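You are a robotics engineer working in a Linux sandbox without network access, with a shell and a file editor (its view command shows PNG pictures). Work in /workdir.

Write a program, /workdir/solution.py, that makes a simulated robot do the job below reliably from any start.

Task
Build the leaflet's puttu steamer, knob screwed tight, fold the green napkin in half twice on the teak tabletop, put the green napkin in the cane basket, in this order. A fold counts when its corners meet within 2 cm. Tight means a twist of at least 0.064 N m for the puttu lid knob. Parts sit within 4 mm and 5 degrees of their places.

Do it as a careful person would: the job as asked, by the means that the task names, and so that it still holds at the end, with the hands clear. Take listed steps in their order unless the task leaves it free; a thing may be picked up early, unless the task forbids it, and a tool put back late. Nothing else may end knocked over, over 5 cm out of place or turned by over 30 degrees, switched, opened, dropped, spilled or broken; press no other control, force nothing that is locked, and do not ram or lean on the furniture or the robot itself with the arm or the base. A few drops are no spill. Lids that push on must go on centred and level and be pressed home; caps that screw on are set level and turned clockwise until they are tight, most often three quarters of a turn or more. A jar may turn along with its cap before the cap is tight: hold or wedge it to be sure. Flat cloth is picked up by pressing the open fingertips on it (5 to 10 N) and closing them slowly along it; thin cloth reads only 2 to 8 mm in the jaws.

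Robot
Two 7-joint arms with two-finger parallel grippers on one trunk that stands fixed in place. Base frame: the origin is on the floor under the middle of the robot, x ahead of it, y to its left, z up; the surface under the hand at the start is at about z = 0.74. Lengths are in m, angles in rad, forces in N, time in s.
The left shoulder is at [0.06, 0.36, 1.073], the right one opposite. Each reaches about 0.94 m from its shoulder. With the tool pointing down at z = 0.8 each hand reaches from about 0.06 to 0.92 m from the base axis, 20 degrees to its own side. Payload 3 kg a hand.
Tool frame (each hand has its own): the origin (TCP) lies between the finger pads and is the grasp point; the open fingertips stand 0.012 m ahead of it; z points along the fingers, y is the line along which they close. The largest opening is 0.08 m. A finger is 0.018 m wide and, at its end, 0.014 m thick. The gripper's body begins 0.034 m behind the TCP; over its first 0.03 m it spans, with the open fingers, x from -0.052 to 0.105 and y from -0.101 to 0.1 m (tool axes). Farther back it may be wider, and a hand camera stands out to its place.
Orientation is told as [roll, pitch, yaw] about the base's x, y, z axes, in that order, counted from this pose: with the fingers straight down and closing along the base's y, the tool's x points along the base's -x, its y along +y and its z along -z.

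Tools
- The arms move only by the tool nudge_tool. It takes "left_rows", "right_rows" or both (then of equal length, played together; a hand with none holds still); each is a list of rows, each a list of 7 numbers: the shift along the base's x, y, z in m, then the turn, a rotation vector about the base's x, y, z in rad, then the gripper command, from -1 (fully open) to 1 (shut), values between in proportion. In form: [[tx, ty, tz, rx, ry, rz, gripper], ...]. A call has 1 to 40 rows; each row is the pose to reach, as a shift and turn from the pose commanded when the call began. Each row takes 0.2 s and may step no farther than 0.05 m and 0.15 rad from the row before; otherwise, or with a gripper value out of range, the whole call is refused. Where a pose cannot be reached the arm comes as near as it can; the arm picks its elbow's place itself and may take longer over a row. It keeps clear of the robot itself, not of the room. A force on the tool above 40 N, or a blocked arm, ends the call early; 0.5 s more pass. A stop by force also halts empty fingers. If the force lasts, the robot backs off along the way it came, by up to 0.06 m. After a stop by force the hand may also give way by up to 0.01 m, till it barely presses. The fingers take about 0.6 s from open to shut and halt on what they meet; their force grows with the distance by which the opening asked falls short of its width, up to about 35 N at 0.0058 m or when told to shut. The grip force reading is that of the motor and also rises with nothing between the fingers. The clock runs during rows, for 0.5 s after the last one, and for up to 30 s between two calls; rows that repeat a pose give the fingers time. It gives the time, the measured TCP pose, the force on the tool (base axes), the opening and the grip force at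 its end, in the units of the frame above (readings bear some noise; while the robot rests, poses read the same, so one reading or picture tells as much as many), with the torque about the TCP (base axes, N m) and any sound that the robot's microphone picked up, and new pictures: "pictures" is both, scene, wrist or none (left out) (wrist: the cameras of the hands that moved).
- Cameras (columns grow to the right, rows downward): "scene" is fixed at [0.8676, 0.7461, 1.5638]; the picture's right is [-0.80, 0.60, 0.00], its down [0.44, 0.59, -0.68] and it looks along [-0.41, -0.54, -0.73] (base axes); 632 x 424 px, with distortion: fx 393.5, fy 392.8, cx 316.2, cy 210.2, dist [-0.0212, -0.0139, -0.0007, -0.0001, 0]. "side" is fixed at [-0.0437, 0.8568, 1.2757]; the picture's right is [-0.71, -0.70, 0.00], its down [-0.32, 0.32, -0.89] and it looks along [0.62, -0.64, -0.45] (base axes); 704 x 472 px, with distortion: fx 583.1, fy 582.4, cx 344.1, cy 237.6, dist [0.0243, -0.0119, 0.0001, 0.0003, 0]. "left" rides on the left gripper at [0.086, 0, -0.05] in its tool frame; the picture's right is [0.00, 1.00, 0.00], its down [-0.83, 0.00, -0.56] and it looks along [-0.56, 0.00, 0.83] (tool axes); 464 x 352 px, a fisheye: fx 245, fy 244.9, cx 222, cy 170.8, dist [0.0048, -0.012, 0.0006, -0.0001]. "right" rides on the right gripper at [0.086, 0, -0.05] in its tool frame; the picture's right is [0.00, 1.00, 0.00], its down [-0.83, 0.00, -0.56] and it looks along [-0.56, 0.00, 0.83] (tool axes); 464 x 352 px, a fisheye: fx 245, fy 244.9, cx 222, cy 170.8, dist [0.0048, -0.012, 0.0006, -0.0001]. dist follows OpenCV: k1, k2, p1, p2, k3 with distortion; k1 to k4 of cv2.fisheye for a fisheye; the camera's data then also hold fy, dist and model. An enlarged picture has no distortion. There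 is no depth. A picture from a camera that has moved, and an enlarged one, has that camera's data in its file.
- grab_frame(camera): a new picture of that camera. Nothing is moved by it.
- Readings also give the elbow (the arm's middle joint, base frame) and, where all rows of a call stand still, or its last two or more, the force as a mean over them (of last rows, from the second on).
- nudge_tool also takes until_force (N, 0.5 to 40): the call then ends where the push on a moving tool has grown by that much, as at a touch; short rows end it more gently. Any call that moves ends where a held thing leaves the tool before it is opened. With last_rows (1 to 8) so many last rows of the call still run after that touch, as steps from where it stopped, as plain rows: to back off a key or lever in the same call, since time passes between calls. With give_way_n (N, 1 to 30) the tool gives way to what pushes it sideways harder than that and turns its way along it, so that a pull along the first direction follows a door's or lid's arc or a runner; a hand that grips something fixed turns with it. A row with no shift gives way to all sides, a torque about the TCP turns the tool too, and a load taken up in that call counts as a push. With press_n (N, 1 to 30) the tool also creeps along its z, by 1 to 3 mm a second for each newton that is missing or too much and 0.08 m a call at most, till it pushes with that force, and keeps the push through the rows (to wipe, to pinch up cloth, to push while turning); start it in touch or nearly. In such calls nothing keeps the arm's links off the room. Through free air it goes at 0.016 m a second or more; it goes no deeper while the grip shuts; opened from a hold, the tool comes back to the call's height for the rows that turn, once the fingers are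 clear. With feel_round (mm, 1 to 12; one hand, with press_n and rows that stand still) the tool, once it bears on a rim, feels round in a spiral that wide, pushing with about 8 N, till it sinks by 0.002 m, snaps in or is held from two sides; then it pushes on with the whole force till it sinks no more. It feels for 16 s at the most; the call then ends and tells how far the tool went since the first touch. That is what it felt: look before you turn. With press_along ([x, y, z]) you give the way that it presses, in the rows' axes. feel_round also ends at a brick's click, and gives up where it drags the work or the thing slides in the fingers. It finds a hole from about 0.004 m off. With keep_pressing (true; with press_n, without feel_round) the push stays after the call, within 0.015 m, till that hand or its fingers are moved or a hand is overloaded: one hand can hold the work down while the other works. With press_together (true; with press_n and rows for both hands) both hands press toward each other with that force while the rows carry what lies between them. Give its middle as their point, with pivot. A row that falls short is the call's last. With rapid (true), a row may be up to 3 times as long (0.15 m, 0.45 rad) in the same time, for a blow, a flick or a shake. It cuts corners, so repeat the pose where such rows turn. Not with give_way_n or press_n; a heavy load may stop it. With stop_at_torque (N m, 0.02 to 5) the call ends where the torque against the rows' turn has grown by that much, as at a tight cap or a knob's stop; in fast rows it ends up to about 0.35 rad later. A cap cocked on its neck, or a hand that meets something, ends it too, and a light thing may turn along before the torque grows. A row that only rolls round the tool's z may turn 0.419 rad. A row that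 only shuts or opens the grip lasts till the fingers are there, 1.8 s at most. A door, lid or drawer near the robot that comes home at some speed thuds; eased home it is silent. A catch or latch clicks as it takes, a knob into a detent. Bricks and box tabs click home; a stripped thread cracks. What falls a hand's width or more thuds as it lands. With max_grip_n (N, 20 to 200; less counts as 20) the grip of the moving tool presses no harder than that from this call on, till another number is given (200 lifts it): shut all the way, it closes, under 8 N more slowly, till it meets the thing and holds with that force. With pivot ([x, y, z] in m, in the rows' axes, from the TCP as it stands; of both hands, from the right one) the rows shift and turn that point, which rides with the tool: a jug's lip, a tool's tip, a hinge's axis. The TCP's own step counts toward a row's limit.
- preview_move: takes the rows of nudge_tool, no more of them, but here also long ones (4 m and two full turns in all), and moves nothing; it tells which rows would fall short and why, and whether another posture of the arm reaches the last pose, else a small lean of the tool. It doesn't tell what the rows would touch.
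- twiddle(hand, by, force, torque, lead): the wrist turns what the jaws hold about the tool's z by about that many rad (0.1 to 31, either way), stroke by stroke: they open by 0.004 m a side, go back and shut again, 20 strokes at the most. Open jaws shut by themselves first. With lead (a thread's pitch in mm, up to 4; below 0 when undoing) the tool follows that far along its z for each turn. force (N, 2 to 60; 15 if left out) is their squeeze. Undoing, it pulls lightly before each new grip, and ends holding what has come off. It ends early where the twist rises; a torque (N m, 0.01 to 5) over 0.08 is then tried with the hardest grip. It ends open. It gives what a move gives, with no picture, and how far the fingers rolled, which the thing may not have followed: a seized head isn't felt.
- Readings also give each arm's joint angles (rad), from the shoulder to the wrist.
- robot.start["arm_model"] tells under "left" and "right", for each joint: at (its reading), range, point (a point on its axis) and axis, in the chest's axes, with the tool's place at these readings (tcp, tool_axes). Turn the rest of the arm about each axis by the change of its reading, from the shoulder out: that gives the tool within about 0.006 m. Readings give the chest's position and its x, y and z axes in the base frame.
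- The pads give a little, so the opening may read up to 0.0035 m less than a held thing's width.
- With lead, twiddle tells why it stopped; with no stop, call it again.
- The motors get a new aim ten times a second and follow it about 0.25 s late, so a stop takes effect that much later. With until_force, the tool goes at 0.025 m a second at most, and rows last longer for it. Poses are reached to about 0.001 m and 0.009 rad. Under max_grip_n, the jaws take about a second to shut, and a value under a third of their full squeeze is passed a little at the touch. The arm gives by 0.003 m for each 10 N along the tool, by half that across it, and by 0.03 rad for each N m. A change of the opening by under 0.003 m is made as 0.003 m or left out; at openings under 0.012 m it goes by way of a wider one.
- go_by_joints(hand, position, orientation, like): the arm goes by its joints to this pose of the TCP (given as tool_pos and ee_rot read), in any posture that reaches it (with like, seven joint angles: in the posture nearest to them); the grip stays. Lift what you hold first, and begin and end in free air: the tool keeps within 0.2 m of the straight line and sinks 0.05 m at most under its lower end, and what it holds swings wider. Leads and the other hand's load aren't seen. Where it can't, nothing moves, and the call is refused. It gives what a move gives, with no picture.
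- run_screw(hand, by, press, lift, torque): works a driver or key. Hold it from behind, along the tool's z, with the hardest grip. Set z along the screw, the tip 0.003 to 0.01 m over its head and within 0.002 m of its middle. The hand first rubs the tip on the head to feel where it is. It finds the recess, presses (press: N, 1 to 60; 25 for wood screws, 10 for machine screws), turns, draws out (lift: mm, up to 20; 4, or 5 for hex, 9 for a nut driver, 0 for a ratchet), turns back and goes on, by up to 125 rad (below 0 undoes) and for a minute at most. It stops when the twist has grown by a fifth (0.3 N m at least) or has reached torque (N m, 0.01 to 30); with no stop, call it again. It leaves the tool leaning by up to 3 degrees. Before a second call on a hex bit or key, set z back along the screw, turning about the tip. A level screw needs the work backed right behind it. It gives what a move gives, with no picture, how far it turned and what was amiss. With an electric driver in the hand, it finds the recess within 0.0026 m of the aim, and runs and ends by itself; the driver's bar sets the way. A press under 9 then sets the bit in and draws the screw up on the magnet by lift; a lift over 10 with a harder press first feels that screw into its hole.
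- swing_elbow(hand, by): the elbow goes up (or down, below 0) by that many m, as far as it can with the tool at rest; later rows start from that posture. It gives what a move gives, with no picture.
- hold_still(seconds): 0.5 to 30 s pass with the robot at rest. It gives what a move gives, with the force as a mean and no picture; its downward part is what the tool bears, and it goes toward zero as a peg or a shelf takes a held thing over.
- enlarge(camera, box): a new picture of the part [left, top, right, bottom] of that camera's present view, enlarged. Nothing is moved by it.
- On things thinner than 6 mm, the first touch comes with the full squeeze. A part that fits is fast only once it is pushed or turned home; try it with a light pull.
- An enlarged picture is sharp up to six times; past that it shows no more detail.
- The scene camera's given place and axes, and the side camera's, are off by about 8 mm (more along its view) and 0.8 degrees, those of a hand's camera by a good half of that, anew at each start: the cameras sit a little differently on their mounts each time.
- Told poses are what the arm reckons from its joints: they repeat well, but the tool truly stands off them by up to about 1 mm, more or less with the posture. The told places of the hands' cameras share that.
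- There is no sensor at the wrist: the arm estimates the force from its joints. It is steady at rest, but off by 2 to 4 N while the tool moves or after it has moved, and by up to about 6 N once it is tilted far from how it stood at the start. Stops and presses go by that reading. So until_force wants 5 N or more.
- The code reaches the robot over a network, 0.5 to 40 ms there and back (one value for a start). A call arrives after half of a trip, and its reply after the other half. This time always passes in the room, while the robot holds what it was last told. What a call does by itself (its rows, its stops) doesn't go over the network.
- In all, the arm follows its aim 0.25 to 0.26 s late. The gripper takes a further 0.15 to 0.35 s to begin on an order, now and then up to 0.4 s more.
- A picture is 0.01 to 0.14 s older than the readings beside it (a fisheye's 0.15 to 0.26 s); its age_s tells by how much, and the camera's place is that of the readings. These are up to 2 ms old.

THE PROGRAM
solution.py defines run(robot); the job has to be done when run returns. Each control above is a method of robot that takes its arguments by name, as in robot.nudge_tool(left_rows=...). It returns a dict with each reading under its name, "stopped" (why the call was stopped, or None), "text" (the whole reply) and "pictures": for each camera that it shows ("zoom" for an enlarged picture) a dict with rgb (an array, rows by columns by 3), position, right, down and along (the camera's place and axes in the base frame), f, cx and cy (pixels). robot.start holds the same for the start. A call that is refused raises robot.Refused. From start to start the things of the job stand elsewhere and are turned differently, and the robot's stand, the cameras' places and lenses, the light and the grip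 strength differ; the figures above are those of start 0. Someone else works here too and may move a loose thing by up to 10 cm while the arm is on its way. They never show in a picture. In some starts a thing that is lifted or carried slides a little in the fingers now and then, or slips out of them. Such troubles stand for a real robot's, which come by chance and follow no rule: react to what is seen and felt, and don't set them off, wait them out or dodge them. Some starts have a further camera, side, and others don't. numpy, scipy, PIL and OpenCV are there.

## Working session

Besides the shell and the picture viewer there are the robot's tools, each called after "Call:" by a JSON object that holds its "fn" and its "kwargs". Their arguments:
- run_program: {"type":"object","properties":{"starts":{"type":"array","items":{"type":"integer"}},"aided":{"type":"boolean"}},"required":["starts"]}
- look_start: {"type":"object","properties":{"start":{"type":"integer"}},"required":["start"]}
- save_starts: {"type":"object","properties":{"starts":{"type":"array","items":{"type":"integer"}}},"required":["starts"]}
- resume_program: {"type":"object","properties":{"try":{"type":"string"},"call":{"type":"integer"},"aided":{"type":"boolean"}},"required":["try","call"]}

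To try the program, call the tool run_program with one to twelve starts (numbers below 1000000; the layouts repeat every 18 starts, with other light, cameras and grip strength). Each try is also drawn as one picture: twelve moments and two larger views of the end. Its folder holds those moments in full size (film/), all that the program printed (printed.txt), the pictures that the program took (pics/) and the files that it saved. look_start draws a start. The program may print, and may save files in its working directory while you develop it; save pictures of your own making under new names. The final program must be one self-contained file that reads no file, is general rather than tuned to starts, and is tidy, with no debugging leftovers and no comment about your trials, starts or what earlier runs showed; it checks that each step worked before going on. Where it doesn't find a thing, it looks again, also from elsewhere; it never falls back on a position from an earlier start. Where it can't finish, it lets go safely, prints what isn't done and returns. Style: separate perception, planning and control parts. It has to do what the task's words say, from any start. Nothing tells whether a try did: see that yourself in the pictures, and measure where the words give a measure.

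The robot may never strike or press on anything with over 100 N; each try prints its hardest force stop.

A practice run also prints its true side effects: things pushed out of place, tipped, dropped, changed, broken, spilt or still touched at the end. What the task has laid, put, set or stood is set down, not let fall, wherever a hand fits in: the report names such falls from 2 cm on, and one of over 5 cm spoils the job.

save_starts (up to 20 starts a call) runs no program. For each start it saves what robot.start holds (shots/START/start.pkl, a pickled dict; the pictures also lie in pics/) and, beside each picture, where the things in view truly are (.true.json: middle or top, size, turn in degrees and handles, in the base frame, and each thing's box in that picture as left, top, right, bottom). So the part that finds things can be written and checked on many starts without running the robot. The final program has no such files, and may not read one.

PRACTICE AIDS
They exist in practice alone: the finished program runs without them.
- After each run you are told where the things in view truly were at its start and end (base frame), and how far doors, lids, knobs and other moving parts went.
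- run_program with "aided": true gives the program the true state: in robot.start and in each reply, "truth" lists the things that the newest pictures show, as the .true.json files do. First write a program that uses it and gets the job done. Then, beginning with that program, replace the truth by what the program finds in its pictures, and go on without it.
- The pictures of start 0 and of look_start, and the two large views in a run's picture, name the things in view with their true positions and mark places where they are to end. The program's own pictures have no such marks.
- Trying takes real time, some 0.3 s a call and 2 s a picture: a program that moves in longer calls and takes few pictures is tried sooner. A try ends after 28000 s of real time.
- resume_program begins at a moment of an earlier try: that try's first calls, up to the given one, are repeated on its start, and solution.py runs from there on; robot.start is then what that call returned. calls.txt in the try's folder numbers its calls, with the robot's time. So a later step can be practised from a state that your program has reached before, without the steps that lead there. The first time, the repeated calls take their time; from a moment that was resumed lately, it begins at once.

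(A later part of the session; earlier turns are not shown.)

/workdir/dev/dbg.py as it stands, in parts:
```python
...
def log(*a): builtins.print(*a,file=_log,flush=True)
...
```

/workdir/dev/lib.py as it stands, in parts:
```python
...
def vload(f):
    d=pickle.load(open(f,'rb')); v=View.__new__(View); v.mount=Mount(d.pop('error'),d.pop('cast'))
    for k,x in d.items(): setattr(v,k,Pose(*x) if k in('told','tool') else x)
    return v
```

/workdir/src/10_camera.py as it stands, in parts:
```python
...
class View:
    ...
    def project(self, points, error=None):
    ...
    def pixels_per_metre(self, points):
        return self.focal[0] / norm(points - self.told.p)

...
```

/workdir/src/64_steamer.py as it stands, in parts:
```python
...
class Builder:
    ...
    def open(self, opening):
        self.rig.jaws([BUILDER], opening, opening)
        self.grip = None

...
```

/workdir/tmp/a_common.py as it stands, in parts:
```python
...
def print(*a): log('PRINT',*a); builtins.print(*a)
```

```bash
cd /workdir; cat src/46_lays.py src/66_cloth.py; cat tmp/c_common.py; cat dev/t_knob2.py dev/t_dry.py dev/lib.py
```

```text
# ---------------------------------------------------------------------------
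# Planning: hanging the napkin up and laying it down
# ---------------------------------------------------------------------------

PINCH_OPENING = 0.05
TOUCH_HEIGHT = 0.013
NARROWEST_SPAN = 0.134


@dataclass(frozen=True, eq=False)
class Hang:
    """A way to hang the napkin from one or two pinches.

    Each pinch is a level pose with y along the ridge that it raises and x toward the side that is to lead
    when the cloth is laid; of two pinches the first lies on the +y side. Span, length, width and offset (along
    y) are those of the hanging cloth; with slack above 0 the span is uncertain by so much and has to be felt out.
    """
    pinches: tuple
    span: float
    length: float
    width: float
    slack: float = 0.0
    offset: float = 0.0
    drag: float = 0.05
    lean: float = 0.0
    opening: float = PINCH_OPENING
    parting: float = PINCH_OPENING

    def reversed(self):
        """The same hang with the other face leading."""
        return replace(self, pinches=tuple(pinch @ frame(np.zeros(3), np.pi) for pinch in self.pinches[::-1]), offset=-self.offset)

    @property
    def sides(self):
        return (1, -1) if len(self.pinches) == 2 else (0,)

    @property
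    def edge(self):
        if len(self.pinches) == 1:
            return self.pinches[0]
        first, second = self.pinches
        return frame((first.p + second.p) / 2, heading(first.p - second.p) - np.pi / 2)

    @property
    def footprint(self):
        x, y = np.meshgrid(np.linspace(-self.length, 0.015, 9), np.linspace(-0.5, 0.5, 9))
        taper = 1.0 if len(self.pinches) == 2 else np.interp(-x / self.length, (0, 0.6, 1), (0.2, 1, 0.2))
        return np.c_[x.ravel(), (y * taper).ravel() * self.width + self.offset, np.zeros(x.size)]

    @property
    def descent(self):
        """The places of the held edge, in the frame where it ends, as the cloth is drawn out and down."""
        length, drag = self.length, self.drag
        return np.array([(-length - drag - 0.03, 0, length + 0.055), (-length - drag + 0.01, 0, length), (-0.55 * length - 0.7 * drag, 0, 0.72 * length),
                         (-0.2 * length - 0.4 * drag, 0, 0.36 * length), (0, 0, 0.035), (0, 0, TOUCH_HEIGHT + 0.004)])


@dataclass(frozen=True, eq=False)
class Carry:
    """A hang with its hands {hand: (pinch number, yaw)}, the frame where the held edge ends, and the turn to there."""
    space: Space
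    hang: Hang
    grips: dict
    end: Pose = None
    sweep: float = 0.0

    @property
    def picks(self):
        return {hand: self.hang.pinches[i] @ Pose(UP * TOUCH_HEIGHT, pointing_down(yaw)) for hand, (i, yaw) in self.grips.items()}

    def hands(self, edge, span):
        return {hand: self.space.relaxed(hand, edge @ Pose(vec(0, self.hang.sides[i] * span / 2, 0), pointing_down(yaw)), self.hang.lean)
                for hand, (i, yaw) in self.grips.items()}

    def hoist(self, span):
        """The hands' paths from the pinches to where the cloth hangs ready to be laid."""
        edge, top = self.hang.edge, self.end @ self.hang.descent[0]
        clear = at_height(edge.p, max(edge.p[2] + 0.1, top[2] - 0.03))
        count = int(max(abs(self.sweep) / 0.3, norm(top - clear) / 0.15)) + 1
        stops = [{hand: pick.raised(0.05) for hand, pick in self.picks.items()}, self.hands(Pose((edge.p + 2 * clear) / 3, edge.R), span)]
        stops += [self.hands(frame(clear + share * (top - clear), heading(edge.R[:, 0]) + share * self.sweep), span)
                  for share in np.linspace(0, 1, count + 1)]
        return {hand: [stop[hand] for stop in stops] for hand in self.grips}

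    def lay(self, span):
        stops = [self.hands(Pose(self.end @ place, self.end.R), span) for place in self.hang.descent]
        return {hand: [stop[hand] for stop in stops] for hand in self.grips}


def on_floor(room, point, angle):
    return frame(at_height(point, room.floor(point)), angle)


def is_even_ground(room, pinch):
    """Whether both fingertips of a pinch bear on one and the same surface."""
    tips = pinch @ np.array(list(itertools.product((-0.042, 0.042), (-0.011, 0.011), (0,))))
    return np.ptp(room.floor(tips)) == 0 and room.is_open_table(pinch.p, 0.012)


def table_lays(hang, room, on_teak):
    """Frames where the held edge may end so that the cloth lies free on the table, with a merit for each."""
    lane = room.basket.p[1] + (room.board.p[1] - room.basket.p[1]) / 2
    x, y, angles = (grid.ravel() for grid in np.meshgrid(room.front + np.arange(0.1, 0.36, 0.015), lane + np.arange(-0.15, 0.35, 0.02),
                                                         np.arange(48) * np.pi / 24))
    turns = turn(np.outer(angles, UP))
    ends = np.c_[x, y, np.full(len(x), TABLE)] + turns[:, :, 0] * hang.length / 2
    rim = hang.footprint[np.pad(np.zeros((7, 7), bool), 1, constant_values=True).ravel()]
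    covered = ends[:, None] + rim @ turns.transpose(0, 2, 1)
    free = room.is_open_table(covered, 0.008).all(axis=1) & ~room.in_basket(covered, 0.008).any(axis=1)
    for pose in room.parts.values():
        free &= norm((covered - pose.p)[..., :2]).min(axis=1) > 0.09
    ends, turns, covered = ends[free], turns[free], covered[free]
    swept = covered - turns[:, None, :, 0] * hang.drag
    merit = -3 * room.on_board(covered, 0.02).mean(axis=1) - 3 * room.in_basket(swept, 0.01).mean(axis=1)
    merit -= 0.3 * room.in_basket(covered, 0.03).any(axis=1) + 0.3 * ~room.is_open_table(covered, 0.025).all(axis=1)
    if on_teak:
        merit[room.on_board(covered, 0.012).any(axis=1)] = -np.inf
    return [(Pose(end, R), value) for end, R, value in zip(ends, turns, merit) if np.isfinite(value)]


def thinned(lays, count):
    """So many of the lays, spread over all headings, the better ones first."""
    groups = {}
    for lay in sorted(lays, key=lambda lay: -lay[1] - 0.3 * np.sin(9973 * lay[0].p.sum())):
        groups.setdefault(round(heading(lay[0].R[:, 0]), 2), []).append(lay)
    return [lay for row in itertools.zip_longest(*groups.values()) for lay in row if lay][:count]


def grip_choices(space, hang):
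    """The ways to put the hands on the pinches, with the ease of each."""
    for hands in itertools.permutations(HANDS, len(hang.pinches)):
        for yaws in itertools.product((-np.pi / 2, np.pi / 2), repeat=len(hands)):
            grips = {hand: (i, yaw) for i, (hand, yaw) in enumerate(zip(hands, yaws))}
            inward = sum(side * yaw > 0 for side, yaw in zip(hang.sides, yaws))
            picks = Carry(space, hang, grips).picks
            if len(hands) == 2 and (min(hang.span, norm(picks["left"].p - picks["right"].p)) < NARROWEST_SPAN - 0.002 + 0.07 * inward
                                    or unit(picks["left"].p - picks["right"].p)[1] < -0.3):
                continue
            ease = space.path_ease({hand: [pick, pick.raised(0.08)] for hand, pick in picks.items()}, hang.opening)
            if ease > 0:
                yield grips, ease


def plan_carry(space, hang, lays, sequel=None):
    """The best way to carry the hang to one of the lays, or None; sequel rates a lay by what is to follow it."""
    if not all(is_even_ground(space.room, pinch) for pinch in hang.pinches):
        return None
    choices = list(grip_choices(space, hang))
    lays = thinned(lays(), 260) if choices else []
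    if not lays:
        return None
    ends, merits = [end for end, _ in lays], np.array([merit for _, merit in lays])
    merits = merits + (sequel(ends) if sequel else 0)

    @functools.cache
    def judged(hand, i, yaw):
        alone = Carry(space, hang, {hand: (i, yaw)})
        (low, joints), (high, high_joints) = (space.ease(hand, [alone.hands(Pose(end @ place, end.R), hang.span)[hand] for end in ends], hang.parting)
                                              for place in (UP * TOUCH_HEIGHT, hang.descent[0]))
        return np.minimum(low, high), joints, high_joints

    ranked = []
    for grips, pick_ease in choices:
        rated = {hand: judged(hand, *grip) for hand, grip in grips.items()}
        ease = np.min([values[0] for values in rated.values()], axis=0)
        if len(grips) == 2:
            ease = np.minimum(ease, space.mutual_ease({hand: values[1] for hand, values in rated.items()}))
        hand, pick = next(iter(Carry(space, hang, grips).picks.items()))
        arm = space.arms[hand]
        rough = arm.yaw(rated[hand][2]) - arm.yaw(arm.solve([pick])[0])
        for i in np.flatnonzero((ease > 0) & np.isfinite(merits)):
            sweep = rough[i] + wrap(heading(ends[i].R[:, 0]) - heading(hang.edge.R[:, 0]) - rough[i])
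            ranked.append((merits[i] + ease[i] + pick_ease - 0.1 * abs(sweep), Carry(space, hang, grips, ends[i], sweep)))
    for _, carry in sorted(ranked, key=lambda entry: -entry[0])[:25]:
        hoist, lay = carry.hoist(hang.span), carry.lay(hang.span)
        if space.path_ease({hand: hoist[hand] + lay[hand] for hand in carry.grips}, 0.0) > 0:
            return carry
    return None


def pinch_pair_ease(space, edges, span):
    """For each edge frame, how easily two hands with their cameras outward could pinch its ends."""
    best = np.full(len(edges), -1.0)
    for sides in ((1, -1), (-1, 1)):
        usable = [i for i, edge in enumerate(edges) if sides[0] * edge.R[1, 1] > -0.1]
        if usable:
            rated = {hand: space.ease(hand, [edges[i] @ Pose(vec(0, side * span / 2, TOUCH_HEIGHT), pointing_down(-side * np.pi / 2)) for i in usable],
                                      PINCH_OPENING) for hand, side in zip(HANDS, sides)}
            ease = np.min([values[0] for values in rated.values()] + [space.mutual_ease({hand: values[1] for hand, values in rated.items()})], axis=0)
            best[usable] = np.maximum(best[usable], ease)
    return best


# ---------------------------------------------------------------------------
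# Planning: spreading the napkin
# ---------------------------------------------------------------------------

HEM_INSET, CORNER_INSET = 0.012, 0.010
SLACK = 0.04


def corner_pinch(room, tip, way):
    """The pinch across the hem that leaves the tip anticlockwise (way 1) or clockwise (-1)."""
    along = tip.edges[(1 - way) // 2]
    outward = way * np.cross(along, UP)
    return on_floor(room, tip.p + CORNER_INSET * along - HEM_INSET * outward, heading(outward))


def whole_hem_hangs(napkin, room):
    """Hangs from both ends of a hem, each with a merit."""
    for first, last in itertools.permutations(napkin.tips, 2):
        share = napkin.hem_share(first, last)
        if 0.28 < norm(last.p - first.p) < 0.375 and share > 0.45 and min(first.likeness, last.likeness) > 0.3:
            pinches = (corner_pinch(room, last, -1), corner_pinch(room, first, 1))
            span = norm(pinches[0].p - pinches[1].p)
            yield first.likeness + last.likeness + share + 3 * span - 0.5, Hang(pinches, span, NAPKIN_SIDE - 0.015, NAPKIN_SIDE, SLACK)


def part_hem_hangs(napkin, room):
    """Hangs from a corner and a second point of its hem, each with a merit."""
    for tip, way in itertools.product(napkin.tips, (1, -1)):
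        steps = napkin.hem_length(tip, way)
        if tip.likeness < 0.5 and norm(tip.p - napkin.middle) < 0.2:
            continue
        first = corner_pinch(room, tip, way)
        for back in (0, 15, 35):
            index = tip.index + way * (min(steps, 150) - back)
            outward = np.cross(napkin.tangents[(index - 6 * way) % len(napkin.outline)], UP)
            second = on_floor(room, napkin.run(index, 0) - HEM_INSET * outward, heading(outward))
            span = norm(first.p - second.p)
            width = min(span + 0.14, NAPKIN_SIDE)
            if steps > back and span > NARROWEST_SPAN:
                yield max(tip.likeness, 0.5) + 3 * span, Hang((second, first)[::way], span, NAPKIN_SIDE, width, SLACK, way * (width - span - 0.03) / 2)


def tip_hangs(napkin, room, last_held):
    """Hangs from one tip, which leave a true corner trailing, each with a merit."""
    for tip in napkin.tips:
        pinch = on_floor(room, tip.p + 0.018 * tip.inward, heading(-tip.inward))
        again = any(norm(level(tip.p - point)) < 0.08 for point in last_held)
        yield 0.3 * tip.likeness + 2.5 * norm(tip.p - napkin.middle) - 0.4 * again, Hang((pinch,), 0.0, 0.48, 0.24, drag=0.03)


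def plan_spreading(space, napkin, last_held, shunned):
    """The most promising way to spread the napkin further, with no pinch near the shunned points."""
    hangs = [*whole_hem_hangs(napkin, space.room), *part_hem_hangs(napkin, space.room), *tip_hangs(napkin, space.room, last_held)]
    hangs += [(merit - 0.15, hang.reversed()) for merit, hang in hangs]
    hangs += [(merit - 0.3, replace(hang, lean=0.25)) for merit, hang in hangs]
    for _, hang in sorted(hangs, key=lambda entry: -entry[0]):
        if any(norm(pinch.p - point) < 0.01 for pinch in hang.pinches for point in shunned):
            continue

        def sequel(ends, hang=hang):
            if len(hang.pinches) == 1:
                hems = [[end @ frame(vec(-hang.length + 0.065, side * 0.055, 0), side * np.pi / 4) for end in ends] for side in (1, -1)]
                return sum(pinch_pair_ease(space, [hem @ frame(np.zeros(3), side * np.pi / 2) for hem in row], 0.17).clip(0, 1)
                           for side, row in zip((1, -1), hems))
            return pinch_pair_ease(space, [end @ frame(vec(0.02 - hang.length, 0, 0), 0) for end in ends], hang.span).clip(0, 1)

        carry = plan_carry(space, hang, functools.partial(table_lays, hang, space.room, False), sequel)
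        if carry:
            return carry
    raise StepFailed("no part of the napkin can be taken")


# ---------------------------------------------------------------------------
# Planning: folding the napkin and stowing it
# ---------------------------------------------------------------------------

HALF = NAPKIN_SIDE / 2


def crease_hang(room, first, second, inset, width, drag=0.03):
    """The hang from both ends of the line from first to second, which is to become the leading fold."""
    across = unit(level(first - second))
    pinches = tuple(on_floor(room, end, heading(across) - np.pi / 2) for end in (first - inset * across, second + inset * across))
    return Hang(pinches, norm(pinches[0].p - pinches[1].p), HALF - 0.008, width, drag=drag, parting=0.03)


def first_feasible(space, hangs, lays, sequel, what):
    for hang in [variant for hang in hangs for variant in (hang, hang.reversed())]:
        carry = plan_carry(space, hang, functools.partial(lays, hang), sequel)
        if carry:
            return carry
    raise StepFailed(f"the hands have no room to {what}")


def plan_first_fold(space, napkin):
    middles = [napkin.middle_between(*hem) for hem in itertools.pairwise(napkin.corners[[0, 1, 2, 3, 0]])]
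    hangs = [replace(crease_hang(space.room, middles[i], middles[i + 2], 0.011, NAPKIN_SIDE), span=NAPKIN_SIDE - 0.024) for i in (0, 1)]

    def sequel(ends):
< truncated lines 293-314 >
...he folded napkin by its last fold, which lies toward the x of that frame, into the basket."""
    local = fold.inverse() @ napkin.outline
    ends = [fold @ vec(np.percentile(local[:, 0], 88) - 0.022, side, 0) for side in np.percentile(local[:, 1], (90, 10))]
    inset = min(0.018, (norm(ends[0] - ends[1]) - NARROWEST_SPAN) / 2)
    hang = replace(crease_hang(space.room, *ends, inset, HALF, 0.01), length=HALF - 0.02)
    floor = space.room.basket.raised(BASKET_FLOOR)
    lays = [(floor @ frame(np.zeros(3), quarter * np.pi / 2 + skew) @ frame(vec(reach, side, 0), 0), -2 * abs(skew) - 10 * abs(side) + 10 * reach)
            for quarter in range(4) for skew in (-0.2, -0.1, 0, 0.1, 0.2) for side in (-0.01, 0, 0.01) for reach in (0.065, 0.075)]
    return first_feasible(space, [hang], lambda hang: lays, None, "put the napkin in the basket")


# ---------------------------------------------------------------------------
# Control: the napkin
# ---------------------------------------------------------------------------

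LEAST_CLOTH, MOST_CLOTH = 0.0008, 0.005
MOST_LAYS = 14
FLAT_ENOUGH = 0.45


class Folder:
    """Spreads the napkin, folds it and puts it in the basket."""

    def __init__(self, pilot):
        self.pilot, self.rig, self.room = pilot, pilot.rig, pilot.room

    def look(self):
        """The napkin as it lies now, sought where it was last known to be and then over the whole table."""
        for distance in (0.52, 0.58, 0.62):
            points = self.room.napkin
            self.view = self.pilot.look(points, 0.07, (distance, distance - 0.06), (1.5, 1.35, 1.2))
            try:
                napkin = Napkin(Plan(self.view, points.min(axis=0) - 0.09, points.max(axis=0) + 0.09, TABLE + 0.002), self.room.front)
                self.room.napkin = napkin.outline[::10]
                if napkin.whole:
                    return napkin
            except StepFailed:
                pass
            plan = whole_table(self.pilot.picture())
            self.room.napkin = plan.outline(napkin_patch(plan))[::10]
        raise StepFailed("the napkin cannot be seen whole")

    def approach(self, picks, opening):
        """Bring the open hands just over their pinches; two hands come in from their own sides."""
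        rig, space = self.rig, self.pilot.space()
        if len(picks) == 1:
            self.pilot.park(other(*picks))
        for hand, pick in picks.items():
            aside = vec(0, 1 if hand == "left" else -1, 0) * 0.09 * (len(picks) - 1)
            options = [space.lifted(hand, pick.shifted(aside * share), height) for share in (1, 0.5, 0) for height in (0.93, 1.0, 0.86)]
            self.pilot.travel(hand, options[np.argmax(space.ease(hand, options, FULL_OPENING)[0].clip(None, 0.5))])
        rig.opening.update({hand: opening for hand in picks})
        rig.glide({hand: [pick.raised(0.07)] for hand, pick in picks.items()})

    def pinch(self, picks, opening):
        """Press the fingertips on the cloth and close them."""
        rig = self.rig
        rig.glide({hand: [pick.raised(0.004)] for hand, pick in picks.items()}, speed=0.12)
        rig.jaws(picks, *[opening] * 4, press_n=7)
        rig.jaws(picks, *np.linspace(opening, 0.014, 5)[1:], 0.0, 0.0, press_n=7)
        for _ in range(3):
            if max(map(rig.width, picks)) > MOST_CLOTH:
                rig.jaws(picks, 0.0, 0.0)
        if not self.holding(picks):
            raise StepFailed("a pinch came up empty")

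    def holding(self, hands):
        return all(self.rig.width(hand) > LEAST_CLOTH for hand in hands)

    def draw_taut(self, carry, span):
        """Part the hands till the held edge pulls; gives the span at which it is straight but not strained."""
        widest = carry.lay(min(carry.hang.span + carry.hang.slack, NAPKIN_SIDE - 0.01))
        stopped = self.rig.follow({hand: path[:1] for hand, path in widest.items()}, speed=0.012, until_force=5)["stopped"]
        return max(span, norm(self.rig.pose("left").p - self.rig.pose("right").p) - 0.012 * bool(stopped))

    def let_go(self, hands, opening):
        """Open the fingers and lift them off."""
        rig = self.rig
        rig.jaws(hands, *np.linspace(0.014, opening, 3))
        rig.follow({hand: [rig.pose(hand).raised(0.06)] for hand in hands}, speed=0.1)
        rig.opening.update({hand: FULL_OPENING for hand in hands})
        aside = {hand: vec(0, 0.05 if hand == "left" else -0.05, 0) * (len(hands) - 1) for hand in hands}
        rig.follow({hand: [rig.pose(hand).shifted(aside[hand] + UP * 0.08)] for hand in hands})

    def put_back(self, trail, stops):
        """Take the hands back down the trail that they came by, from the nearest of its stops."""
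        nearest = np.argmin([sum(norm(path[i].p - self.rig.pose(hand).p) for hand, path in trail.items()) for i in range(stops)])
        self.rig.follow({hand: path[max(0, nearest - 1)::-1] for hand, path in trail.items()}, speed=0.12, go_on=True)

    def carry_out(self, carry):
        """Take the napkin up and lay it down as planned; if that fails, it is set down and let go."""
        rig, hang, hands = self.rig, carry.hang, list(carry.grips)
        span = hang.span - (0.015 if hang.slack else 0.0)
        hoist = carry.hoist(span)
        self.approach(carry.picks, hang.opening)
        try:
            self.pinch(carry.picks, hang.opening)
            try:
                rig.glide(hoist, speed=0.18, rest=3, go_on=True)
            except StepFailed:
                self.put_back({hand: [carry.picks[hand].raised(0.015), *path] for hand, path in hoist.items()}, len(hoist[hands[0]]) + 1)
                raise
            self.room.napkin = carry.end @ hang.footprint
            if hang.slack and self.holding(hands):
                span = self.draw_taut(carry, span)
            rig.glide(carry.lay(span), speed=0.13, go_on=True)
            if not self.holding(hands):
                raise StepFailed("the napkin slipped out of the fingers")
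            if hang.parting == hang.opening:
                rig.follow({hand: [rig.pose(hand).raised(-0.005)] for hand in hands}, speed=0.02)
        finally:
            self.let_go(hands, hang.parting)

    def spread(self):
        """Hang the napkin up and lay it out till it lies flat; gives it as it lies then."""
        last_held, shunned = [], []
        for lay in range(MOST_LAYS):
            napkin = self.look()
            if napkin.flatness > FLAT_ENOUGH:
                return napkin
            carry = plan_spreading(self.pilot.space(), napkin, last_held, shunned)
            try:
                self.carry_out(carry)
                last_held, shunned = [self.rig.pose(hand).p for hand in carry.grips], []
            except StepFailed as trouble:
                print(f"Spreading the napkin: {trouble}.")
                shunned += [pinch.p for pinch in carry.hang.pinches]
        raise StepFailed("the napkin could not be spread flat")


def survey(P):
    g=P.rig; P.park('right'); g.swing('left',viewpoint(vec(.56,.2,.74),.58,np.pi,1.5,.1)); g.wait(.5)
    o=P.picture(); P.mount.cast=colour_cast(o); R=find_room(o); vars(P.room).update(vars(R)); R=P.room; keep('over',o)
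    R.parts[POT]=Pose(R.board.p+UP*.01,np.eye(3)); pts=R.board@(BOARD.corners*(1.15,1.5,1)); V=[]
    for i,y in enumerate((np.pi,-1.2,.9)):
        V.append(P.look(pts,.02,(.42,.38,.46),(1.2,1.35,1.05),y+np.arange(-2,3)*.2)); keep('s%d'%i,V[-1])
    R.board=fit({BOARD:R.board},[o]+V,(.012,.008,.005,.003,.002,.0015),mount=P.mount)[BOARD]
    N=find_room(o); R.front,R.basket,R.leaflet=N.front,N.basket,N.leaflet; log('mount',P.mount.error*1000,'front',R.front,R.ends)
    plan=whole_table(o); R.napkin=plan.outline(napkin_patch(plan))[::10]
    R.parts={S:tpose(S) for S in PARTS}
def move_pot(P):
    g=P.rig; R=P.room; L='left'; site=building_site(P.space()); S=P.space([POT]); pot=R.parts[POT]; log('site',site,'board',R.board.p)
    ys=ALL_ROUND; a=[Pose(pot.p+UP*.082,pointing_down(y)) for y in ys]; b=[Pose(site+UP*.082,pointing_down(y)) for y in ys]
    ea,eb=S.ease(L,a,.05)[0],S.ease(L,b,.05)[0]; i=np.argmax(np.minimum(ea,eb)); log('ease',ea[i],eb[i])
    g.jaws([L],.01); P.travel(L,a[i].raised(.06)); g.move(L,a[i],speed=.08); g.jaws([L],.03,.04,.05,.08)
    g.move(L,a[i].raised(.15)); g.move(L,at:=b[i].raised(.15)); g.move(L,b[i].raised(.015)); g.follow({L:[b[i].raised(-.015)]},until_force=6)
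    g.jaws([L],.015); g.move(L,b[i].raised(.12)); g.jaws([L],.08)
    c=Pose(site,np.eye(3)); R.parts[POT]=c
SH={'n':0,'tag':'a'}
_look=Folder.look
def look(F):
    N=_look(F); SH['n']+=1; name=SH['name']='n%02d%s'%(SH['n'],SH['tag']); SH['N']=N
    keep(name,F.view); cd(name); cv2.imwrite(name+'.png',draw_nap(N,F.view,TRUTH))
    log(name,'share %.2f flat %.2f'%(N.share,N.flatness),'call',F.rig.ncall,'t',F.rig.readings['time'],'real %.0f'%(time.time()-T0),'rect',bounding_rectangle(N.outline)[1]); return N
Folder.look=look
_co=Folder.carry_out
def carry_out(F,C):
    name=SH['name']; H=C.hang; im=draw_nap(SH['N'],F.view,TRUTH,[q.p for q in H.pinches]); fl=(H.pinches[0].R[:,0]@(H.pinches[0].p-SH['N'].middle))<0
    log(' PLAN',name,'n',len(H.pinches),'span %.3f'%H.span,'flip',fl,'lean',H.lean,'end',C.end.p,'ang %.0f sweep %.0f'%(np.degrees(heading(C.end.R[:,0])),np.degrees(C.sweep)),{h[0]:(i,int(np.sign(y))) for h,(i,y) in C.grips.items()})
    cv2.putText(im,'%s %.0f'%('FLIP' if fl else 'unfl',np.degrees(heading(C.end.R[:,0]))),(90,im.shape[0]-8),0,.8,(255,255,255),2); cv2.imwrite(name+'.png',im)
    try: _co(F,C)
    except StepFailed as e: log(' FAILED',e); raise
Folder.carry_out=carry_out
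_taut=Folder.draw_taut
def taut(s,c,span):
    r=_taut(s,c,span); log('  taut %.3f -> %.3f'%(c.hang.span,r)); return r
Folder.draw_taut=taut
_pinch=Folder.pinch
def pinch(s,p,o):
    try: _pinch(s,p,o)
    finally: log('  pinch',[s.rig.width(h) for h in p],'call',s.rig.ncall)
Folder.pinch=pinch
def near(F,name):
    try:
        v=F.pilot.look(F.room.napkin,.03,(.3,.34),(1.5,1.35)); keep(name,v)
    except StepFailed as e: log('near',e)
def cycle(F):
    SH['tag']='a'; N=F.spread(); S=F.pilot.space()
    F.carry_out(plan_first_fold(S,N)); SH['tag']='b'; N=F.look()
    C=plan_second_fold(S,N); F.carry_out(C); SH['tag']='c'; N=F.look(); near(F,SH['name']+'_near')
    F.carry_out(plan_stowing(S,N,C.end)); SH['tag']='d'; N=F.look(); near(F,SH['name']+'_near')
import sys; sys.argv=sys.argv[:1]+['0','1']+sys.argv[1:]; exec(open('dev/t_find.py').read().split("if __name__")[0])
ims=[]
for d in sorted(glob.glob('runs/04[3-9]_*')):
  if not os.path.exists(d+'/v04.vw'): continue
  for m in re.finditer(r'inspect v(\d+)-(\d+).* knob err',open(d+'/log.txt').read()):
    V=[vload(d+'/v%02d.vw'%i) for i in range(int(m[1]),int(m[2])+1)]; T=V[-1].truth; t=T['puttu lid knob']; R=room_of(T,int(d.split('start')[1])%18)
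    res=[refine(KNOB,g,V) for g in likely_knobs(Shades(V,R,[]))]
    tl=lambda q:np.degrees(angle_between(q.axis,UP))
    if not res: print(d,m[1],'none'); continue
    q,mm=max(res,key=lambda r:r[1]); up=max([r[1] for r in res if abs(r[0].axis[2])>.7]+[0]); sd=max([r[1] for r in res if abs(r[0].axis[2])<=.7]+[0])
    print(d[5:],m[1],len(V),'true',t['tilt'],'est %.0f up %.2f side %.2f'%(tl(q),up,sd))
    if t['tilt']>5:
        for v in V[:3]:
            im=draw(v,{KNOB:q},1); u=v.project(np.array([q@(UP*.01)]))[0]; k=int(.022*v.pixels_per_metre(q.p))
            ims.append(cv2.resize(cv2.getRectSubPix(im,(2*k,2*k),tuple(map(float,u))),(200,200)))
ims+=[0*ims[0]]*(-len(ims)%7); cv2.imwrite('tmp/a.png',np.vstack([np.hstack(ims[i:i+7]) for i in range(0,len(ims),7)]))
exec(open('/workdir/dev/lib.py').read()); exec(open('/workdir/dev/fake.py').read())
import traceback
_nudge=Fake.nudge_tool
def nudge(s,**k):
    r=_nudge(s,**k); r['stopped']=None; r['text']='snap'; return r
Fake.nudge_tool=nudge
Builder.is_holding=lambda s:s.grip is not None
def lower(s,goal):
    s.rig.move(BUILDER,goal); q=s.tool@s.grip.tool.inverse(); P=s.grip.part; t=angle_between(q.axis,UP)
    if t>.05:
        c=q@(UP*P.height/2); R=np.eye(3) if t<.7 else turn_onto(q.axis,level(q.axis))@q.R; q=Pose(at_height(c,s.room.floor(c)+.0095+.002*(t>.7))-R@(UP*P.height/2),R)
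    s.room.parts[P]=q; return 0.0
Builder.lower=lower
def inspect(s,part,pose):
    middle = np.array([pose @ (UP * part.height / 2)]); distances = 0.16 + part.height / 2 + vec(0, 0.03, 0.07, 0.12)
    v=s.look_round(middle, .05, distances, (1.15, 1.0, 1.3), 2)
    if len(v)<2: out.append('ONE VIEW')
    if part is KNOB and abs(pose.axis[2])<.3: s.look(middle,.05,distances,(.65,.8),heading(pose.axis) + np.add.outer((0, np.pi), (0, -0.25, 0.25, -0.45, 0.45)).ravel())
    return pose
Pilot.inspect=inspect
Pilot.picture=lambda s,*a:type('V',(),{'told':Pose(s.rig.pose('left')@CAMERA_MOUNT,np.eye(3))})
with_handle=lambda p,q,v:q@frame(np.zeros(3),-1)
_pp=plan_pick
def plan_pick(S,part,pose,j):
    g=_pp(S,part,pose,j); out.append('[%s pitch %.1f left %.1f%s]'%(part.name,g.pitch,g.leftover_tilt,' rim' if g.width<.005 else '')); return g
for n in map(int,sys.argv[1:]):
    out=[]; D=pickle.load(open('tmp/room%d.pkl'%n,'rb')); P=Pilot(Fake(n%18)); R=P.room; R.front,R.ends,R.napkin=D['front'],D['ends'],D['napkin']
    for k in('board','basket','leaflet'): setattr(R,k,Pose(*D[k]))
    R.parts={S:Pose(*D['parts'][S.name]) for S in PARTS}; t=load('runs/027_start%d/s2.pkl'%n).truth['puttu lid knob']
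    Rk=turn(toward(-np.pi/2 if n==30 else 1)*np.radians(t['tilt'])); R.parts[KNOB]=Pose(np.array(t['centre'])-Rk@(UP*.0095),Rk)
    B=Builder(P); t0=time.time()
    try: B.build()
    except Exception: traceback.print_exc()
    print(n,'robot %.0f s cpu %.0f s'%(P.rig.readings['time'],time.time()-t0),'site',B.foot,' '.join(out),flush=True)
import glob,os,pickle,json,time,sys
exec(''.join(open(f).read() for f in sorted(glob.glob('/workdir/src/*.py'))))
np.set_printoptions(precision=4,suppress=True,linewidth=170)
def start(s): return pickle.load(open(f'/workdir/shots/{s}/start.pkl','rb'))
class FakeRobot:
    Refused=Exception
    def __init__(s,n): s.start=start(n)
def load(f,mount=None):
    p=pickle.load(open(f,'rb')); v=View(p,Pose(*p['tool']),p.get('opening',.08),mount or Mount()); v.truth={t['name']+('T' if 'top' in t else ''):t for t in p.get('truth') or []}; return v
NAMES={POT:'puttu pot',NOZZLE:'steam nozzle',CUP:'puttu cup',SIEVE:'sieve disc',LID:'puttu cup lid',KNOB:'puttu lid knob'}
def middle(part,pose): return pose@vec(.0245*(part is CUP),0,part.height/2)
def draw(v,poses,k=2):
    im=cv2.resize(v.rgb[:,:,::-1],None,fx=k,fy=k,interpolation=cv2.INTER_CUBIC)
    for m,q in poses.items():
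        e=Edges(m,q,v,.001)
        for u,a in zip(v.project(q@e.points),e.agreement): cv2.circle(im,tuple(np.round((u+.5)*k-.5).astype(int)),1,(0,int(255*a),int(255*(1-a))),-1)
    return im
def vload(f):
    d=pickle.load(open(f,'rb')); v=View.__new__(View); v.mount=Mount(d.pop('error'),d.pop('cast'))
    for k,x in d.items(): setattr(v,k,Pose(*x) if k in('told','tool') else x)
    return v
```

```bash
cd /workdir; cat dev/t_find.py; ls runs/044*/ | head -60; sed -n 293,314p <(cat src/46_lays.py)
```

```text
import sys; sys.path.insert(0,'dev')
from lib import *
import re
if len(sys.argv)>3: exec(open(sys.argv[3]).read())
LEAF=pickle.load(open('tmp/leaf.pkl','rb'))
def room_of(T,n):
    T={**LEAF[n],**T}; R=Room(); t=T['teak tabletopT']['top']; R.front=t[0]-.39; R.ends=(t[1]-.7775,t[1]+.7775)
    def fp(n,off): t=T[n]; return frame(at_height(t['centre'],TABLE),np.radians(t['yaw']+off))
    R.board=fp('yellow prep board',90); R.leaflet=fp('puttu steamer leaflet',90)@frame(vec(-.0965,0,0),0); return R
if __name__=='__main__':
  for d in sorted(glob.glob('runs/04[34]_*')+glob.glob('runs/039_*'))[int(sys.argv[1])::int(sys.argv[2])]:
    V=[vload(d+'/v%02d.vw'%i) for i in (1,2,3)]; T=V[-1].truth; M=vload(d+'/v04.vw').mount
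    for v in V: v.mount=M
    R=room_of(T,int(d.split('start')[1])%18); out=[]; t0=time.time()
    for P in (POT,LID,NOZZLE,CUP,SIEVE,KNOB):
        q=find_part(P,V,R); t=T[NAMES[P]]
        if q: R.parts[P]=q
        e=q and 1000*norm(middle(P,q)-t['centre']); a=q and np.degrees(angle_between(q.axis,UP))
        if not q or e>8 or (P is not KNOB and abs(a-t['tilt'])>8): out.append('%s %s'%(P.name,q and 'e%.0f t%.0f/%d'%(e,a,t['tilt'])))
    print(d[5:],'%.0fs'%(time.time()-t0),out,flush=True)
runs/044_start109/:
calls.txt
film
film.png
log.txt
pics
printed.txt
solution.py
trace.txt
v01.vw
v02.vw
v03.vw
v04.vw
v05.vw
v06.vw
v07.vw
v08.vw
v09.vw
v10.vw
v11.vw
v12.vw
v13.vw
v14.vw
v15.vw
v16.vw
v17.vw
v18.vw
v19.vw
v20.vw
v21.vw
v22.vw
v23.vw
v24.vw
v25.vw
v26.vw
v27.vw

runs/044_start111/:
calls.txt
film
film.png
log.txt
pics
printed.txt
solution.py
trace.txt
v01.vw
v02.vw
v03.vw
v04.vw
v05.vw
v06.vw
v07.vw
v08.vw
v09.vw
v10.vw
v11.vw
v12.vw
v13.vw
v14.vw
        ease = pinch_pair_ease(space, [end @ frame(vec(0.008 - HALF / 2, 0, 0), np.pi / 2) for end in ends], NARROWEST_SPAN)
        return np.where(ease > 0, 2 * ease, -np.inf)

    return first_feasible(space, hangs, lambda hang: table_lays(hang, space.room, True), sequel, "make the first fold")


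def plan_second_fold(space, napkin):
    middle, (length, width) = bounding_rectangle(napkin.outline)
    corners = middle @ (np.array([(1, 1, 0), (-1, 1, 0), (-1, -1, 0), (1, -1, 0)]) * (length / 2, width / 2, 0))
    ends = [napkin.middle_between(*corners[:2]), napkin.middle_between(*corners[2:])]
    inset = min(0.018, (norm(ends[0] - ends[1]) - NARROWEST_SPAN) / 2)

    def sequel(ends):
        ease = pinch_pair_ease(space, [end @ frame(vec(-0.015, 0, 0), 0) for end in ends], NARROWEST_SPAN)
        return np.where(ease > 0, ease, -np.inf)

    hang = replace(crease_hang(space.room, *ends, inset, HALF), opening=0.056)
    return first_feasible(space, [hang], lambda hang: table_lays(hang, space.room, True), sequel, "make the second fold")


def plan_stowing(space, napkin, fold):
    """The carry that takes the folded napkin by its last fold, which lies toward the x of that frame, into the basket."""
```

```bash
cd /workdir; cat > dev/t_knob3.py <<'E'
import sys; sys.argv=sys.argv[:1]+['0','1']+sys.argv[1:]; exec(open('dev/t_find.py').read().split("if __name__")[0])
ims=[]
for d in sorted(glob.glob('runs/04[3-9]_*')):
  if not os.path.exists(d+'/v04.vw'): continue
  for m in re.finditer(r'inspect v(\d+)-(\d+).* knob err',open(d+'/log.txt').read()):
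    V=[vload(d+'/v%02d.vw'%i) for i in range(int(m[1]),int(m[2])+1)]; T=V[-1].truth; t=T['puttu lid knob']
    print(d,m[1],t['tilt'],t['size'],len(ims))
    if t['tilt']>5 or len(ims)<4:
      for v in V[:2]:
        c=np.array([t['centre']]); u=v.project(c)[0]; k=int(.02*v.pixels_per_metre(c)[0])
        ims.append(cv2.resize(cv2.getRectSubPix(v.rgb[:,:,::-1].copy(),(2*k,2*k),tuple(map(float,u))),(260,260),interpolation=cv2.INTER_CUBIC))
ims=ims[:18]; ims+=[0*ims[0]]*(-len(ims)%6); cv2.imwrite('tmp/a.png',np.vstack([np.hstack(ims[i:i+6]) for i in range(0,len(ims),6)]))
E
python3 dev/t_knob3.py
```

```text
runs/043_start17 40 0 [0.024, 0.024, 0.019] 0
runs/043_start17 42 0 [0.024, 0.024, 0.019] 2
runs/043_start46 34 0 [0.024, 0.024, 0.019] 4
runs/043_start5 36 0 [0.024, 0.024, 0.019] 4
runs/044_start109 22 0 [0.024, 0.024, 0.019] 4
runs/044_start111 18 0 [0.024, 0.024, 0.019] 4
runs/044_start112 26 0 [0.024, 0.024, 0.019] 4
runs/044_start112 28 0 [0.024, 0.024, 0.019] 4
runs/044_start112 30 89 [0.024, 0.024, 0.019] 4
runs/044_start112 34 89 [0.024, 0.024, 0.019] 6
runs/044_start112 36 89 [0.024, 0.024, 0.019] 8
runs/044_start112 39 180 [0.024, 0.024, 0.019] 10
runs/044_start113 26 0 [0.024, 0.024, 0.019] 12
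runs/044_start117 22 0 [0.024, 0.024, 0.019] 12
runs/044_start117 24 0 [0.024, 0.024, 0.019] 12
runs/044_start118 16 0 [0.024, 0.024, 0.019] 12
runs/044_start120 18 32 [0.024, 0.024, 0.019] 12
runs/044_start121 18 89 [0.024, 0.024, 0.019] 14
runs/044_start121 20 0 [0.024, 0.024, 0.019] 16
runs/044_start123 20 0 [0.024, 0.024, 0.019] 16
runs/044_start124 20 0 [0.024, 0.024, 0.019] 16
runs/044_start124 22 0 [0.024, 0.024, 0.019] 16
runs/044_start124 24 0 [0.024, 0.024, 0.019] 16
runs/044_start124 26 0 [0.024, 0.024, 0.019] 16
```

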